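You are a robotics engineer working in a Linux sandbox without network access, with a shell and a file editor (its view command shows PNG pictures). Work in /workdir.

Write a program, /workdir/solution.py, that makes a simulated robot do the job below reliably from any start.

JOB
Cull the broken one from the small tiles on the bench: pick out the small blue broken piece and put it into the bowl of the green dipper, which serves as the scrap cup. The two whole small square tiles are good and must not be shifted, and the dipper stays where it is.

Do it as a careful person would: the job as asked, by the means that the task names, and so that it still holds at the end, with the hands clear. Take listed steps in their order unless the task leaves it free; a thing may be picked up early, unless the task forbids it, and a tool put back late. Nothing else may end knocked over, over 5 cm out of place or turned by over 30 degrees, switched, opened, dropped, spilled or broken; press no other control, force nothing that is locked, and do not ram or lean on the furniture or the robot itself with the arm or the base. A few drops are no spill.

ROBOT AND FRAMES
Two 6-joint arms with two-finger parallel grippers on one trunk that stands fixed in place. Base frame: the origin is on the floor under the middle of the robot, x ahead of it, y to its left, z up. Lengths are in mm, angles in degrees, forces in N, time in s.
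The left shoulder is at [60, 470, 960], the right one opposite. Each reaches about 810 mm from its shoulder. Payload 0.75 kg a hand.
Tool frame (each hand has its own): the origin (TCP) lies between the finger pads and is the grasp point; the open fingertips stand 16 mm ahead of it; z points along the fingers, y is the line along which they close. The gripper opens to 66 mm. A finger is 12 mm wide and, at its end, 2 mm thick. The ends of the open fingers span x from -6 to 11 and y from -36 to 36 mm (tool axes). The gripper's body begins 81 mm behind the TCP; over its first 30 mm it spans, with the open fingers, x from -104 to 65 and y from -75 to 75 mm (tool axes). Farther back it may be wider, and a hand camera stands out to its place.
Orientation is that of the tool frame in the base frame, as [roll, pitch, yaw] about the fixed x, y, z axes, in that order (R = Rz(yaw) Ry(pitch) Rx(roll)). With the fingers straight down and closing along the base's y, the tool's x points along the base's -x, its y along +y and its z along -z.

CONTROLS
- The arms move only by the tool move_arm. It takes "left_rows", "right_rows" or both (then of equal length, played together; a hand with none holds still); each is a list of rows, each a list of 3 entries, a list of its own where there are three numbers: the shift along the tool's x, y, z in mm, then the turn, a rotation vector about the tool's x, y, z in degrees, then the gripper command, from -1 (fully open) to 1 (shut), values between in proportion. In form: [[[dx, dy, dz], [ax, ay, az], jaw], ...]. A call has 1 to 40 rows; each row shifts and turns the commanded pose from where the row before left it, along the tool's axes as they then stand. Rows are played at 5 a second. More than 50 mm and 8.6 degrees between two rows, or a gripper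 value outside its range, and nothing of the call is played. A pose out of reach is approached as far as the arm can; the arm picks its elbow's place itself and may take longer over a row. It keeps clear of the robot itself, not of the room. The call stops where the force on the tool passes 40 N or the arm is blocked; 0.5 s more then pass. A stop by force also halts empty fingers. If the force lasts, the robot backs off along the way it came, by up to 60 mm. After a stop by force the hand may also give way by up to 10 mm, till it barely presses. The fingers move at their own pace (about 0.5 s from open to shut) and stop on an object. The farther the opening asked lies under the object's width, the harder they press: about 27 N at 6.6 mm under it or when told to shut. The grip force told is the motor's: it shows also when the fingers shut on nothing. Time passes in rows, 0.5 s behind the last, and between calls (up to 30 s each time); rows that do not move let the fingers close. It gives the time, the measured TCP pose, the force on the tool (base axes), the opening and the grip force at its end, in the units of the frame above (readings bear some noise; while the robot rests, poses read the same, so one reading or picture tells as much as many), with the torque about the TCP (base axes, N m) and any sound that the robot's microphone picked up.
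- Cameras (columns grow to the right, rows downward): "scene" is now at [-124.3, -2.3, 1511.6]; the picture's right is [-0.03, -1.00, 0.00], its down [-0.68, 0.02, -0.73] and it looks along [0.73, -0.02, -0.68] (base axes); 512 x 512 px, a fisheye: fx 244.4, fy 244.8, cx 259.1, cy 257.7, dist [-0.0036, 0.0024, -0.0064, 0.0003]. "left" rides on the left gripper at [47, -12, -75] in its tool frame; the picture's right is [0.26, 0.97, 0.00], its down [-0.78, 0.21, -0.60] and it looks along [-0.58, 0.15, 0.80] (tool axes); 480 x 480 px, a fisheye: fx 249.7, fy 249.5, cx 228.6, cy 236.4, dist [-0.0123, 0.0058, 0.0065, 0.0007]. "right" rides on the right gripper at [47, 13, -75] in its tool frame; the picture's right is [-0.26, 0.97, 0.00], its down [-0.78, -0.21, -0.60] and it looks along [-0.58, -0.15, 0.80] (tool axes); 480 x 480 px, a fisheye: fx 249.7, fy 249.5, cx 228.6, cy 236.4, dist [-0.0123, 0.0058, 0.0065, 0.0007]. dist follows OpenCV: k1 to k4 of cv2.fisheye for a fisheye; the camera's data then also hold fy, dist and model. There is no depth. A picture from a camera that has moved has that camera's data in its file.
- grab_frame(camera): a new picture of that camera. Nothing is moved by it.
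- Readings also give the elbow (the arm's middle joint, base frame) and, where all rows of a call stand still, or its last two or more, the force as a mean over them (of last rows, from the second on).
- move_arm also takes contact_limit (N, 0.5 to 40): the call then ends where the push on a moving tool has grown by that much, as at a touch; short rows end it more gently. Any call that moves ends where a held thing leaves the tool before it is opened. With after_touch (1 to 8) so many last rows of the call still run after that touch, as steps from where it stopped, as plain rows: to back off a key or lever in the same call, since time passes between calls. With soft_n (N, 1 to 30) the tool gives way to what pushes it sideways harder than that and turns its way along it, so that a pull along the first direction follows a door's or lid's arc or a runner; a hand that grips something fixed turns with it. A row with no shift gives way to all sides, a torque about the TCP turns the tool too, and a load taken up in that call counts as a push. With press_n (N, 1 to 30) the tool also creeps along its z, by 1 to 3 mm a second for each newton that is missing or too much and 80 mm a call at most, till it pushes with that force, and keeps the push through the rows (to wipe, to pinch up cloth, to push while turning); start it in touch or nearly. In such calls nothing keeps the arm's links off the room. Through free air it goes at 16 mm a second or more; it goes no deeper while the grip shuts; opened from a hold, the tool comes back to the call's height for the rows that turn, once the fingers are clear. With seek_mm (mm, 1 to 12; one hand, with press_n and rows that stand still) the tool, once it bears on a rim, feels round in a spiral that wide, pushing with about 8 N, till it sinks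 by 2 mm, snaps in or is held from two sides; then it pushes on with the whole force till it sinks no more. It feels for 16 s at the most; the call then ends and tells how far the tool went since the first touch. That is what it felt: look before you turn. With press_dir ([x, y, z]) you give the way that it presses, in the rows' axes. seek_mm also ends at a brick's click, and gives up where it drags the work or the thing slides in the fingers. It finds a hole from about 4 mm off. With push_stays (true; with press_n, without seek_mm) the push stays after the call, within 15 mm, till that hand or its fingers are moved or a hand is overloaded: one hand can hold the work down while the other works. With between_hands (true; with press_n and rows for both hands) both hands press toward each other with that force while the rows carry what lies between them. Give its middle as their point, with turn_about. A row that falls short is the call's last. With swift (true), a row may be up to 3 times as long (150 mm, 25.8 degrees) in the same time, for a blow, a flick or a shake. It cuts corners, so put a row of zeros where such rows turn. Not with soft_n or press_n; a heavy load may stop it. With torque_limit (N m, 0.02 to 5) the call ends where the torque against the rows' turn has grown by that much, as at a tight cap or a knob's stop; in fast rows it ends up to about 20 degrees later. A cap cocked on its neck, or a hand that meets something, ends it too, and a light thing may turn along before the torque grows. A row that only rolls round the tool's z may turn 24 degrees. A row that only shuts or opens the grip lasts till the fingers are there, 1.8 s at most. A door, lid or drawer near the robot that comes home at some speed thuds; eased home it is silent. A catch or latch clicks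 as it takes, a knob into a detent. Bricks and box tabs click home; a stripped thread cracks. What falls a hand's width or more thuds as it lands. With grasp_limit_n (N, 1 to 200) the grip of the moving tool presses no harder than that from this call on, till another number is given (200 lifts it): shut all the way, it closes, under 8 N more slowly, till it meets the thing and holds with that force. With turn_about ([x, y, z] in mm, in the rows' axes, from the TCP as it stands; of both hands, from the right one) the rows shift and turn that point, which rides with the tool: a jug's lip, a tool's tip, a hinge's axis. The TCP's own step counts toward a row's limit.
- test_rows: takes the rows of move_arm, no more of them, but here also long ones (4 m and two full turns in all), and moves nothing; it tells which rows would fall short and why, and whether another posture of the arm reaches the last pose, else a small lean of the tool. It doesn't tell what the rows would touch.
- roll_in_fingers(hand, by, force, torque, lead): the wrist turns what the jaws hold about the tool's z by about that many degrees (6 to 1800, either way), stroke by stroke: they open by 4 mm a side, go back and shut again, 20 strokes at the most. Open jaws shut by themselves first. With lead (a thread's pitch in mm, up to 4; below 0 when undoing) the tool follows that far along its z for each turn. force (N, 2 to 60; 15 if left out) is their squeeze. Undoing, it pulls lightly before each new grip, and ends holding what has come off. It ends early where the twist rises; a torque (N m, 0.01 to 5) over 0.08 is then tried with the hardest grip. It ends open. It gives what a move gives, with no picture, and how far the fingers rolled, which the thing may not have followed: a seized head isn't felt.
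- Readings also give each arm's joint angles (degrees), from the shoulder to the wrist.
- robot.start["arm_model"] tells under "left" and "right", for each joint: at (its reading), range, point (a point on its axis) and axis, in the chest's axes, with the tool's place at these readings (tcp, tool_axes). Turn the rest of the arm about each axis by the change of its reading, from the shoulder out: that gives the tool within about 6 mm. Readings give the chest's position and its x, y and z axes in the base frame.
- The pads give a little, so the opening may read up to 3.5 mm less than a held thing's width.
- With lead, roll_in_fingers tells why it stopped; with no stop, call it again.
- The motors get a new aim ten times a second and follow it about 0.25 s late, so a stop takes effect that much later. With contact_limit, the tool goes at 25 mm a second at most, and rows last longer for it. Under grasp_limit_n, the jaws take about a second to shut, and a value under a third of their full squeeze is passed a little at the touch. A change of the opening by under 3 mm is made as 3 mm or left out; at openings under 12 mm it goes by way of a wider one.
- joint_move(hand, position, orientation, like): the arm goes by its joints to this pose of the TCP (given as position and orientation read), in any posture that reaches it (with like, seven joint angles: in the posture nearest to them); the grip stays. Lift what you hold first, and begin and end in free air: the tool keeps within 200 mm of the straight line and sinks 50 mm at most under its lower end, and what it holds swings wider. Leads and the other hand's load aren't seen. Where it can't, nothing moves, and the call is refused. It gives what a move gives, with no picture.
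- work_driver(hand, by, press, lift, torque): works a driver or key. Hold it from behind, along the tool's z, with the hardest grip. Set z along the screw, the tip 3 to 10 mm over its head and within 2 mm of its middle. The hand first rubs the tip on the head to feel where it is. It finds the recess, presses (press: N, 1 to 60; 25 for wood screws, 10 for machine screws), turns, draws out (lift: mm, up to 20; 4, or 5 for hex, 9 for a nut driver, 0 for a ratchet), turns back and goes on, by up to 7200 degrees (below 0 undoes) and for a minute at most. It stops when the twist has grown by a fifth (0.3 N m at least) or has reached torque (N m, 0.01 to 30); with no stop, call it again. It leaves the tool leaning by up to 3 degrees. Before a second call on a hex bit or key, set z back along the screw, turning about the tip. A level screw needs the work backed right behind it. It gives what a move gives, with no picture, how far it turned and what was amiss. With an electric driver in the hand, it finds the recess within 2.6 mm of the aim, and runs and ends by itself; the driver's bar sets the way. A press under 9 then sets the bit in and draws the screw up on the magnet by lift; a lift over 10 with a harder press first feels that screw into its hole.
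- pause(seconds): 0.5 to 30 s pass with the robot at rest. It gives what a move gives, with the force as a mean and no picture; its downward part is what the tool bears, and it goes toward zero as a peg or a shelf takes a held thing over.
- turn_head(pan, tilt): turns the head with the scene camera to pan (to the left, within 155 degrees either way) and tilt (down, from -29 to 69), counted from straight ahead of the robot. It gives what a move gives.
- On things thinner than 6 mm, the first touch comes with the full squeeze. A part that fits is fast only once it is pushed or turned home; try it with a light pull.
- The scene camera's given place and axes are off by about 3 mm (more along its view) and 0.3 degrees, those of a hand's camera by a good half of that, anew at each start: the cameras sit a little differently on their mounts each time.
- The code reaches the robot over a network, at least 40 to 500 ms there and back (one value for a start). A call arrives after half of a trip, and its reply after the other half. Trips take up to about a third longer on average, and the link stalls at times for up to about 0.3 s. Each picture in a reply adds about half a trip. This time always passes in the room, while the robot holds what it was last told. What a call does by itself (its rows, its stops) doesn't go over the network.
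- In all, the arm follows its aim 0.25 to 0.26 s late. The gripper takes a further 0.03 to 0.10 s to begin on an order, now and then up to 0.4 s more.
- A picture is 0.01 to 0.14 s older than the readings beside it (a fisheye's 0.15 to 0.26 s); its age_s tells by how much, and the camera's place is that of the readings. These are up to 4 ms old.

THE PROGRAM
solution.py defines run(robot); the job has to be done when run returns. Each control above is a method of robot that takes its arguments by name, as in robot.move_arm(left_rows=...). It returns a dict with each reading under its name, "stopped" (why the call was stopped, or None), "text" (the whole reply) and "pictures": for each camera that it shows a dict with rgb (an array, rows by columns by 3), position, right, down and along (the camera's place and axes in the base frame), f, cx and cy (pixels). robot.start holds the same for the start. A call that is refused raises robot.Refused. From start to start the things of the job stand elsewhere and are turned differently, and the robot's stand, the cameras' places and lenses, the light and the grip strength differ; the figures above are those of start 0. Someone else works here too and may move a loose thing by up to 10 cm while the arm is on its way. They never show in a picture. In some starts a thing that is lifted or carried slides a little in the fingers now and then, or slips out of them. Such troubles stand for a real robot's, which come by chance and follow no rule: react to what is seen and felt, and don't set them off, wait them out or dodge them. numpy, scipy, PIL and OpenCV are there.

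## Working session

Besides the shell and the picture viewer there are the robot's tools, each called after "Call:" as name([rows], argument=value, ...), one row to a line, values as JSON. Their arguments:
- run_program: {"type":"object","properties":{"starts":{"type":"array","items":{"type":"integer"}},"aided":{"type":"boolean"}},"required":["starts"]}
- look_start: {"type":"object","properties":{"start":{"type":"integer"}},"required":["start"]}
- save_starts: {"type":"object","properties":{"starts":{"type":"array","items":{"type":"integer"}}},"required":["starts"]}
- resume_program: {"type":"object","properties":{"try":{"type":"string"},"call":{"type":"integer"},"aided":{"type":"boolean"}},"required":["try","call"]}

Start 0 reads:
clock: 0.0
left_position: [265.2, 117.9, 1102.5]
left_orientation: [179.4, -0.3, 179.9]
left_force: [0.6, 0.2, -0.5]
left_moment: [0.02, 0.0, 0.01]
left_width: 65.9
left_finger_force: 0.2
left_joint angles: [59.7, 11.0, 0.0, 67.7, 0.0, 102.0, 59.6]
left_elbow: [117.8, 370.0, 1242.9]
right_position: [271.8, -101.8, 1102.1]
right_orientation: [-179.4, -0.4, 180.0]
right_force: [0.6, 0.8, 0.1]
right_moment: [0.03, -0.03, -0.01]
right_width: 65.9
right_finger_force: 0.0
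right_joint angles: [60.1, 15.0, 0.0, 62.0, 0.1, 103.7, 60.0]
right_elbow: [126.9, -353.0, 1234.0]
chest position: [0.0, 0.1, 960.1]
chest axes: [[1.0, -0.0002, 0.0], [0.0002, 1.0, 0.0], [0.0, 0.0, 1.0]]
head pan, tilt: [-1.6, 43.2]
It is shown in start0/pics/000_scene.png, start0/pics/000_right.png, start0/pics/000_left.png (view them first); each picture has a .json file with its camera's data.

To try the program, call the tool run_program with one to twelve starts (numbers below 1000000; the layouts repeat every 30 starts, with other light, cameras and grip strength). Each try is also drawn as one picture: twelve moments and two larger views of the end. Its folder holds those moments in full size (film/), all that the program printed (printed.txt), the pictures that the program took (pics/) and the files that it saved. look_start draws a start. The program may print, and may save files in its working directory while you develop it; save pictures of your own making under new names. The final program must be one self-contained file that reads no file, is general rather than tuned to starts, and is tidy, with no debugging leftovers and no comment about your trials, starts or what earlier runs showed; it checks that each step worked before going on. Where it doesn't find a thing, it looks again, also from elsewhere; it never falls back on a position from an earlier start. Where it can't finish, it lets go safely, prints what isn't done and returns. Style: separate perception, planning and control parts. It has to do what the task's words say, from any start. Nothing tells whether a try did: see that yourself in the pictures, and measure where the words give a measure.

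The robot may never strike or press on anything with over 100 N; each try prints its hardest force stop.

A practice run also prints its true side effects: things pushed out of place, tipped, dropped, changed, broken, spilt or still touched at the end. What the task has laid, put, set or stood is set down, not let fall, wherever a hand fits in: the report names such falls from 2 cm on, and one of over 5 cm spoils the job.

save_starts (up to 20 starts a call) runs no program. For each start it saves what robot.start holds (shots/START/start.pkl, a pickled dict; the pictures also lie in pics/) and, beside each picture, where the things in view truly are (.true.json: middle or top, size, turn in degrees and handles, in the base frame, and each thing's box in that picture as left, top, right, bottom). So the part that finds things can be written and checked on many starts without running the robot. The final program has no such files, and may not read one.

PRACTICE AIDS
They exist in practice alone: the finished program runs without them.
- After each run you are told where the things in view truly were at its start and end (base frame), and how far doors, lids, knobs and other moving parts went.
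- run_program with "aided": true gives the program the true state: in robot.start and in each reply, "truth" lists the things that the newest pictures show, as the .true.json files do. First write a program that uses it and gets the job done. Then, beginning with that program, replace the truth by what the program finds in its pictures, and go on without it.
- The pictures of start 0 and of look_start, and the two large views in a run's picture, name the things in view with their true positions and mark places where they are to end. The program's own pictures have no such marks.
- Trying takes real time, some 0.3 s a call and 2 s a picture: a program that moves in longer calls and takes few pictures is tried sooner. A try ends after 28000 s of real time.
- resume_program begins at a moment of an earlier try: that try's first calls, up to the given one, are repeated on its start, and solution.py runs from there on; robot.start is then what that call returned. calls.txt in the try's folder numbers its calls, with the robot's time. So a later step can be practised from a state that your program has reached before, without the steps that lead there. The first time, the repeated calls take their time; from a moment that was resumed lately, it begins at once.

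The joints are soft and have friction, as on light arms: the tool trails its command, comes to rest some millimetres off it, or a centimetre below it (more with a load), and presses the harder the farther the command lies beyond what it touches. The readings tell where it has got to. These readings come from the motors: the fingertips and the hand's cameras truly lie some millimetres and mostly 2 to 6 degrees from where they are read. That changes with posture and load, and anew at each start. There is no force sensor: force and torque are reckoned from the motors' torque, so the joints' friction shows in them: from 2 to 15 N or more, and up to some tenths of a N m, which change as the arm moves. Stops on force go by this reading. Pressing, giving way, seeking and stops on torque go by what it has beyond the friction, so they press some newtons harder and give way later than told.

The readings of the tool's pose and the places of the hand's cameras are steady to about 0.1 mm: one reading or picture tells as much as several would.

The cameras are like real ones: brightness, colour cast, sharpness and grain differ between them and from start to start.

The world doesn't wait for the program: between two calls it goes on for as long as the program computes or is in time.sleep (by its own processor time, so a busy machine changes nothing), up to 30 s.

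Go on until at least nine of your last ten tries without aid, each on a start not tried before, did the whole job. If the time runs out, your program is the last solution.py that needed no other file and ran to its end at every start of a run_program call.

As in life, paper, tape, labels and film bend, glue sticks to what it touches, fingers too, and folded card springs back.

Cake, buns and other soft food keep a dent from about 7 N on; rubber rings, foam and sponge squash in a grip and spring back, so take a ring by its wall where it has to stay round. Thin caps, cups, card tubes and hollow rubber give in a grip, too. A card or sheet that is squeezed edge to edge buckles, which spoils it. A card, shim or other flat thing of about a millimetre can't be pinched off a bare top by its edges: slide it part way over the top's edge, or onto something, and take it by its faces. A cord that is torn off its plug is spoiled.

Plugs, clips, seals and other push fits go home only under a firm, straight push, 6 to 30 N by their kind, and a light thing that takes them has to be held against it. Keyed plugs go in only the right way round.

```bash
cd /workdir; ls -laR . | head -50; cat start0/pics/*.json; nproc; python3 -V; pip list 2>/dev/null | head -50
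```

```text
.:
total 16
drwxr-xr-x  4 agent agent 4096 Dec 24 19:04 .
drwxr-xr-x 22 root  root  4096 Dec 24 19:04 ..
drwxr-xr-x  2 agent agent 4096 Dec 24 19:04 pics
drwxr-xr-x  3 agent agent 4096 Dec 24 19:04 start0

./pics:
total 8
drwxr-xr-x 2 agent agent 4096 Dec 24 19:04 .
drwxr-xr-x 4 agent agent 4096 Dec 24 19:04 ..

./start0:
total 12
drwxr-xr-x 3 agent agent 4096 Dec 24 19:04 .
drwxr-xr-x 4 agent agent 4096 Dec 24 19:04 ..
drwxr-xr-x 2 agent agent 4096 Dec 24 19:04 pics

./start0/pics:
total 1016
drwxr-xr-x 2 agent agent   4096 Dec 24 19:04 .
drwxr-xr-x 3 agent agent   4096 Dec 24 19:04 ..
-rw-r--r-- 1 agent agent    271 Jan  1  1970 000_left.json
-rw-r--r-- 1 agent agent 335782 Jan  1  1970 000_left.png
-rw-r--r-- 1 agent agent    274 Jan  1  1970 000_right.json
-rw-r--r-- 1 agent agent 276093 Jan  1  1970 000_right.png
-rw-r--r-- 1 agent agent    274 Jan  1  1970 000_scene.json
-rw-r--r-- 1 agent agent 402707 Jan  1  1970 000_scene.png
{"position": [218.5, 105.3, 1176.4], "right": [-0.2532, 0.9673, 0.0109], "down": [0.779, 0.1973, 0.5952], "along": [0.5736, 0.1592, -0.8035], "f": 249.7, "cx": 228.6, "cy": 236.4, "fy": 249.5, "dist": [-0.0123, 0.0058, 0.0065, 0.0007], "model": "fisheye", "age_s": 0.194}{"position": [223.7, -88.9, 1177.7], "right": [0.2573, 0.9662, -0.0115], "down": [0.7789, -0.2003, 0.5942], "along": [0.5718, -0.1618, -0.8042], "f": 249.7, "cx": 228.6, "cy": 236.4, "fy": 249.5, "dist": [-0.0123, 0.0058, 0.0065, 0.0007], "model": "fisheye", "age_s": 0.218}{"position": [-124.3, -2.3, 1511.6], "right": [-0.0274, -0.9996, 0.0], "down": [-0.6844, 0.0187, -0.7289], "along": [0.7286, -0.0199, -0.6847], "f": 244.4, "cx": 259.1, "cy": 257.7, "fy": 244.8, "dist": [-0.0036, 0.0024, -0.0064, 0.0003], "model": "fisheye", "age_s": 0.254}2
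Python 3.13.15
```

View /workdir/start0/pics/000_scene.png

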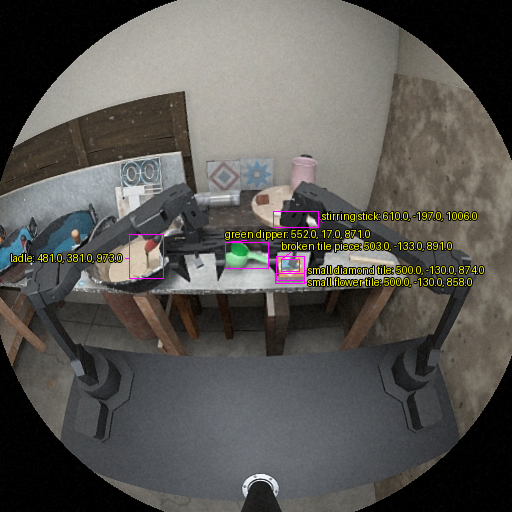

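View /workdir/start0/pics/000_right.png

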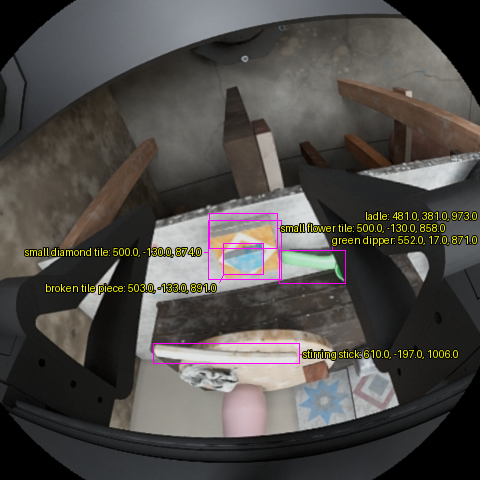

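View /workdir/start0/pics/000_left.png

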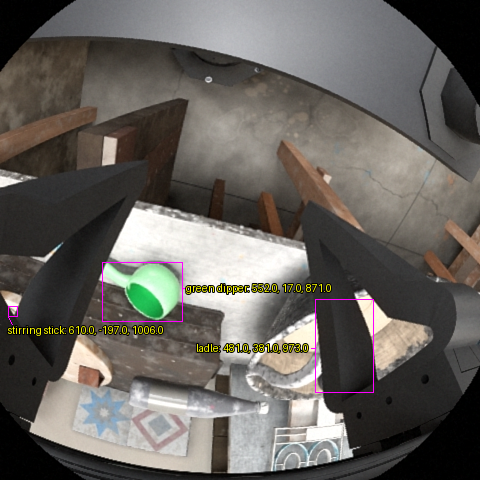

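Call:
save_starts(starts=[0,1,2,3,4,5,6,7,8,9,10,11,12,13,14,15,16,17,18,19])

```text
shots/0: start.pkl, pics/000_scene.true.json, pics/000_right.true.json, pics/000_left.true.json
shots/1: start.pkl, pics/000_scene.true.json, pics/000_right.true.json, pics/000_left.true.json
shots/2: start.pkl, pics/000_scene.true.json, pics/000_right.true.json, pics/000_left.true.json
shots/3: start.pkl, pics/000_scene.true.json, pics/000_right.true.json, pics/000_left.true.json
shots/4: start.pkl, pics/000_scene.true.json, pics/000_right.true.json, pics/000_left.true.json
shots/5: start.pkl, pics/000_scene.true.json, pics/000_right.true.json, pics/000_left.true.json
shots/6: start.pkl, pics/000_scene.true.json, pics/000_right.true.json, pics/000_left.true.json
shots/7: start.pkl, pics/000_scene.true.json, pics/000_right.true.json, pics/000_left.true.json
shots/8: start.pkl, pics/000_scene.true.json, pics/000_right.true.json, pics/000_left.true.json
shots/9: start.pkl, pics/000_scene.true.json, pics/000_right.true.json, pics/000_left.true.json
shots/10: start.pkl, pics/000_scene.true.json, pics/000_right.true.json, pics/000_left.true.json
shots/11: start.pkl, pics/000_scene.true.json, pics/000_right.true.json, pics/000_left.true.json
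shots/12: start.pkl, pics/000_scene.true.json, pics/000_right.true.json, pics/000_left.true.json
shots/13: start.pkl, pics/000_scene.true.json, pics/000_right.true.json, pics/000_left.true.json
shots/14: start.pkl, pics/000_scene.true.json, pics/000_right.true.json, pics/000_left.true.json
shots/15: start.pkl, pics/000_scene.true.json, pics/000_right.true.json, pics/000_left.true.json
shots/16: start.pkl, pics/000_scene.true.json, pics/000_right.true.json, pics/000_left.true.json
shots/17: start.pkl, pics/000_scene.true.json, pics/000_right.true.json, pics/000_left.true.json
shots/18: start.pkl, pics/000_scene.true.json, pics/000_right.true.json, pics/000_left.true.json
shots/19: start.pkl, pics/000_scene.true.json, pics/000_right.true.json, pics/000_left.true.json
```

```bash
cd /workdir; ls shots shots/0 shots/0/pics; cat shots/0/pics/*.true.json; python3 -c "
import pickle
d=pickle.load(open('shots/0/start.pkl','rb'))
for k,v in d.items():
    if k=='pictures':
        for c,p in v.items(): print(c,{a:(b if a!='rgb' else b.shape) for a,b in p.items()})
    else: print(k,v)
"; python3 -c "import cv2, scipy, numpy, PIL; print(cv2.__version__, scipy.__version__, numpy.__version__)"; python3 -c "import matplotlib; print(matplotlib.__version__)"
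```

```text
shots:
0
1
10
11
12
13
14
15
16
17
18
19
2
3
4
5
6
7
8
9

shots/0:
pics
start.pkl

shots/0/pics:
000_left.json
000_left.png
000_left.true.json
000_right.json
000_right.png
000_right.true.json
000_scene.json
000_scene.png
000_scene.true.json
{"time_s": 0.0, "things": [{"name": "broken tile piece", "centre": [503.0, -133.0, 891.0], "size": [65.0, 46.0, 18.0], "yaw": -90.0, "tilt": 0, "foot_top_z": [882.0, 900.0]}, {"name": "green dipper", "centre": [552.0, 17.0, 871.0], "size": [191.0, 92.0, 66.0], "yaw": -95.0, "tilt": 21, "foot_top_z": [804.0, 938.0], "box": [102, 262, 182, 321]}, {"name": "small diamond tile", "centre": [500.0, -130.0, 874.0], "size": [100.0, 100.0, 16.0], "yaw": -90.0, "tilt": 0, "foot_top_z": [866.0, 882.0]}, {"name": "small flower tile", "centre": [500.0, -130.0, 858.0], "size": [100.0, 100.0, 16.0], "yaw": -90.0, "tilt": 0, "foot_top_z": [850.0, 866.0]}, {"name": "stirring stick", "centre": [610.0, -197.0, 1006.0], "size": [250.0, 26.0, 17.0], "yaw": -115.0, "tilt": 0, "foot_top_z": [998.0, 1015.0], "box": [8, 306, 17, 316]}, {"name": "ladle", "centre": [481.0, 381.0, 973.0], "size": [189.0, 122.0, 233.0], "yaw": 99.0, "tilt": 1, "foot_top_z": [855.0, 1091.0], "box": [315, 299, 373, 392]}]}{"time_s": 0.0, "things": [{"name": "broken tile piece", "centre": [503.0, -133.0, 891.0], "size": [65.0, 46.0, 18.0], "yaw": -90.0, "tilt": 0, "foot_top_z": [882.0, 900.0], "box": [223, 243, 263, 274]}, {"name": "green dipper", "centre": [552.0, 17.0, 871.0], "size": [191.0, 92.0, 66.0], "yaw": -95.0, "tilt": 21, "foot_top_z": [804.0, 938.0], "box": [279, 250, 345, 283]}, {"name": "small diamond tile", "centre": [500.0, -130.0, 874.0], "size": [100.0, 100.0, 16.0], "yaw": -90.0, "tilt": 0, "foot_top_z": [866.0, 882.0], "box": [208, 220, 281, 279]}, {"name":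 "small flower tile", "centre": [500.0, -130.0, 858.0], "size": [100.0, 100.0, 16.0], "yaw": -90.0, "tilt": 0, "foot_top_z": [850.0, 866.0], "box": [209, 213, 277, 248]}, {"name": "stirring stick", "centre": [610.0, -197.0, 1006.0], "size": [250.0, 26.0, 17.0], "yaw": -115.0, "tilt": 0, "foot_top_z": [998.0, 1015.0], "box": [153, 343, 299, 363]}, {"name": "ladle", "centre": [481.0, 381.0, 973.0], "size": [189.0, 122.0, 233.0], "yaw": 99.0, "tilt": 1, "foot_top_z": [855.0, 1091.0], "box": [511, 218, 515, 242]}]}{"time_s": 0.0, "things": [{"name": "broken tile piece", "centre": [503.0, -133.0, 891.0], "size": [65.0, 46.0, 18.0], "yaw": -90.0, "tilt": 0, "foot_top_z": [882.0, 900.0], "box": [281, 259, 299, 271]}, {"name": "green dipper", "centre": [552.0, 17.0, 871.0], "size": [191.0, 92.0, 66.0], "yaw": -95.0, "tilt": 21, "foot_top_z": [804.0, 938.0], "box": [225, 242, 268, 268]}, {"name": "small diamond tile", "centre": [500.0, -130.0, 874.0], "size": [100.0, 100.0, 16.0], "yaw": -90.0, "tilt": 0, "foot_top_z": [866.0, 882.0], "box": [276, 256, 304, 280]}, {"name": "small flower tile", "centre": [500.0, -130.0, 858.0], "size": [100.0, 100.0, 16.0], "yaw": -90.0, "tilt": 0, "foot_top_z": [850.0, 866.0], "box": [275, 273, 304, 283]}, {"name": "stirring stick", "centre": [610.0, -197.0, 1006.0], "size": [250.0, 26.0, 17.0], "yaw": -115.0, "tilt": 0, "foot_top_z": [998.0, 1015.0], "box": [273, 211, 318, 227]}, {"name": "ladle", "centre": [481.0, 381.0, 973.0], "size": [189.0, 122.0, 233.0], "yaw": 99.0, "tilt": 1, "foot_top_z": [855.0, 1091.0], "box": [129, 234, 163, 278]}]}stopped None
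text clock: 0.0
left_position: [265.2, 117.9, 1102.5]
left_orientation: [179.4, -0.3, 179.9]
left_force: [0.6, 0.2, -0.5]
left_moment: [0.02, 0.0, 0.01]
left_width: 65.9
left_finger_force: 0.2
left_joint angles: [59.7, 11.0, 0.0, 67.7, 0.0, 102.0, 59.6]
left_elbow: [117.8, 370.0, 1242.9]
right_position: [271.8, -101.8, 1102.1]
right_orientation: [-179.4, -0.4, 180.0]
right_force: [0.6, 0.8, 0.1]
right_moment: [0.03, -0.03, -0.01]
right_width: 65.9
right_finger_force: 0.0
right_joint angles: [60.1, 15.0, 0.0, 62.0, 0.1, 103.7, 60.0]
right_elbow: [126.9, -353.0, 1234.0]
chest position: [0.0, 0.1, 960.1]
chest axes: [[1.0, -0.0002, 0.0], [0.0002, 1.0, 0.0], [0.0, 0.0, 1.0]]
head pan, tilt: [-1.6, 43.2]
clock 0.0
left_position [265.2, 117.9, 1102.5]
left_orientation [179.4, -0.3, 179.9]
left_force [0.6, 0.2, -0.5]
left_moment [0.02, 0.0, 0.01]
left_width 65.9
left_finger_force 0.2
left_joint angles [59.7, 11.0, 0.0, 67.7, 0.0, 102.0, 59.6]
left_elbow [117.8, 370.0, 1242.9]
right_position [271.8, -101.8, 1102.1]
right_orientation [-179.4, -0.4, 180.0]
right_force [0.6, 0.8, 0.1]
right_moment [0.03, -0.03, -0.01]
right_width 65.9
right_finger_force 0.0
right_joint angles [60.1, 15.0, 0.0, 62.0, 0.1, 103.7, 60.0]
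right_elbow [126.9, -353.0, 1234.0]
chest position [0.0, 0.1, 960.1]
chest axes [[1.0, -0.0002, 0.0], [0.0002, 1.0, 0.0], [0.0, 0.0, 1.0]]
head pan, tilt [-1.6, 43.2]
scene {'position': array([-124.3,   -2.3, 1511.6]), 'right': array([-0.0274, -0.9996,  0.    ]), 'down': array([-0.6844,  0.0187, -0.7289]), 'along': array([ 0.7286, -0.0199, -0.6847]), 'f': 244.4, 'cx': 259.1, 'cy': 257.7, 'fy': 244.8, 'dist': array([-0.0036,  0.0024, -0.0064,  0.0003]), 'model': 'fisheye', 'age_s': 0.254, 'rgb': (512, 512, 3)}
right {'position': array([ 223.7,  -88.9, 1177.7]), 'right': array([ 0.2573,  0.9662, -0.0115]), 'down': array([ 0.7789, -0.2003,  0.5942]), 'along': array([ 0.5718, -0.1618, -0.8042]), 'f': 249.7, 'cx': 228.6, 'cy': 236.4, 'fy': 249.5, 'dist': array([-0.0123,  0.0058,  0.0065,  0.0007]), 'model': 'fisheye', 'age_s': 0.218, 'rgb': (480, 480, 3)}
left {'position': array([ 218.5,  105.3, 1176.4]), 'right': array([-0.2532,  0.9673,  0.0109]), 'down': array([0.779 , 0.1973, 0.5952]), 'along': array([ 0.5736,  0.1592, -0.8035]), 'f': 249.7, 'cx': 228.6, 'cy': 236.4, 'fy': 249.5, 'dist': array([-0.0123,  0.0058,  0.0065,  0.0007]), 'model': 'fisheye', 'age_s': 0.194, 'rgb': (480, 480, 3)}
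arm_model {'left': {'at': [59.75, 10.98, 0.0, 67.67, 0.01, 102.0, 59.63], 'range': [[-175.0, 175.0], [-104.0, 70.0], [0.0, 0.0], [2.0, 178.0], [-175.0, 175.0], [-105.0, 126.0], [-175.0, 175.0]], 'point': [[60.0, 470.0, -48.0], [60.0, 470.0, 0.0], [60.0, 470.0, 0.0], [118.2, 370.1, 283.2], [217.0, 200.8, 322.5], [266.4, 116.1, 342.2], [265.8, 117.1, 237.5]], 'axis': [[0.0, 0.0, -1.0], [0.8638, 0.5038, 0.0], [0.0, 0.0, 0.0], [0.8638, 0.5038, 0.0], [-0.494, 0.8469, -0.1968], [0.8638, 0.5038, -0.0003], [0.006, -0.0097, 0.9999]], 'slides': [False, False, False, False, False, False, False], 'tcp': [265.3, 118.0, 142.5], 'tool_axes': [[-1.0, 0.0013, 0.0052], [0.0013, 1.0, 0.0097], [-0.0052, 0.0097, -0.9999]]}, 'right': {'at': [60.08, 14.99, 0.0, 62.02, 0.05, 103.71, 60.03], 'range': [[-175.0, 175.0], [-104.0, 70.0], [0.0, 0.0], [2.0, 178.0], [-175.0, 175.0], [-105.0, 126.0], [-175.0, 175.0]], 'point': [[60.0, -470.0, -48.1], [60.0, -470.0, 0.0], [60.0, -470.0, 0.0], [127.4, -352.9, 274.4], [224.6, -184.0, 319.3], [273.2, -99.5, 341.8], [272.5, -100.6, 237.1]], 'axis': [[0.0, 0.0, 1.0], [-0.8667, 0.4989, 0.0], [0.0, 0.0, 0.0], [-0.8667, 0.4989, 0.0], [0.4861, 0.8445, 0.2247], [-0.8668, 0.4987, 0.0009], [-0.007, -0.0105, -0.9999]], 'slides': [False, False, False, False, False, False, False], 'tcp': [271.9, -101.6, 142.1], 'tool_axes': [[-1.0, -0.0002, 0.0062], [-0.0003, 0.9999, -0.0105], [-0.0062, -0.0105, -0.9999]]}}
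4.12.0 1.16.1 2.3.5Traceback (most recent call last):
  File "<string>", line 1, in <module>
    import matplotlib; print(matplotlib.__version__)
    ^^^^^^^^^^^^^^^^^
ModuleNotFoundError: No module named 'matplotlib'
```

Call:
save_starts(starts=[20,21,22,23,24,25,26,27,28,29])

```text
shots/20: start.pkl, pics/000_scene.true.json, pics/000_right.true.json, pics/000_left.true.json
shots/21: start.pkl, pics/000_scene.true.json, pics/000_right.true.json, pics/000_left.true.json
shots/22: start.pkl, pics/000_scene.true.json, pics/000_right.true.json, pics/000_left.true.json
shots/23: start.pkl, pics/000_scene.true.json, pics/000_right.true.json, pics/000_left.true.json
shots/24: start.pkl, pics/000_scene.true.json, pics/000_right.true.json, pics/000_left.true.json
shots/25: start.pkl, pics/000_scene.true.json, pics/000_right.true.json, pics/000_left.true.json
shots/26: start.pkl, pics/000_scene.true.json, pics/000_right.true.json, pics/000_left.true.json
shots/27: start.pkl, pics/000_scene.true.json, pics/000_right.true.json, pics/000_left.true.json
shots/28: start.pkl, pics/000_scene.true.json, pics/000_right.true.json, pics/000_left.true.json
shots/29: start.pkl, pics/000_scene.true.json, pics/000_right.true.json, pics/000_left.true.json
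```

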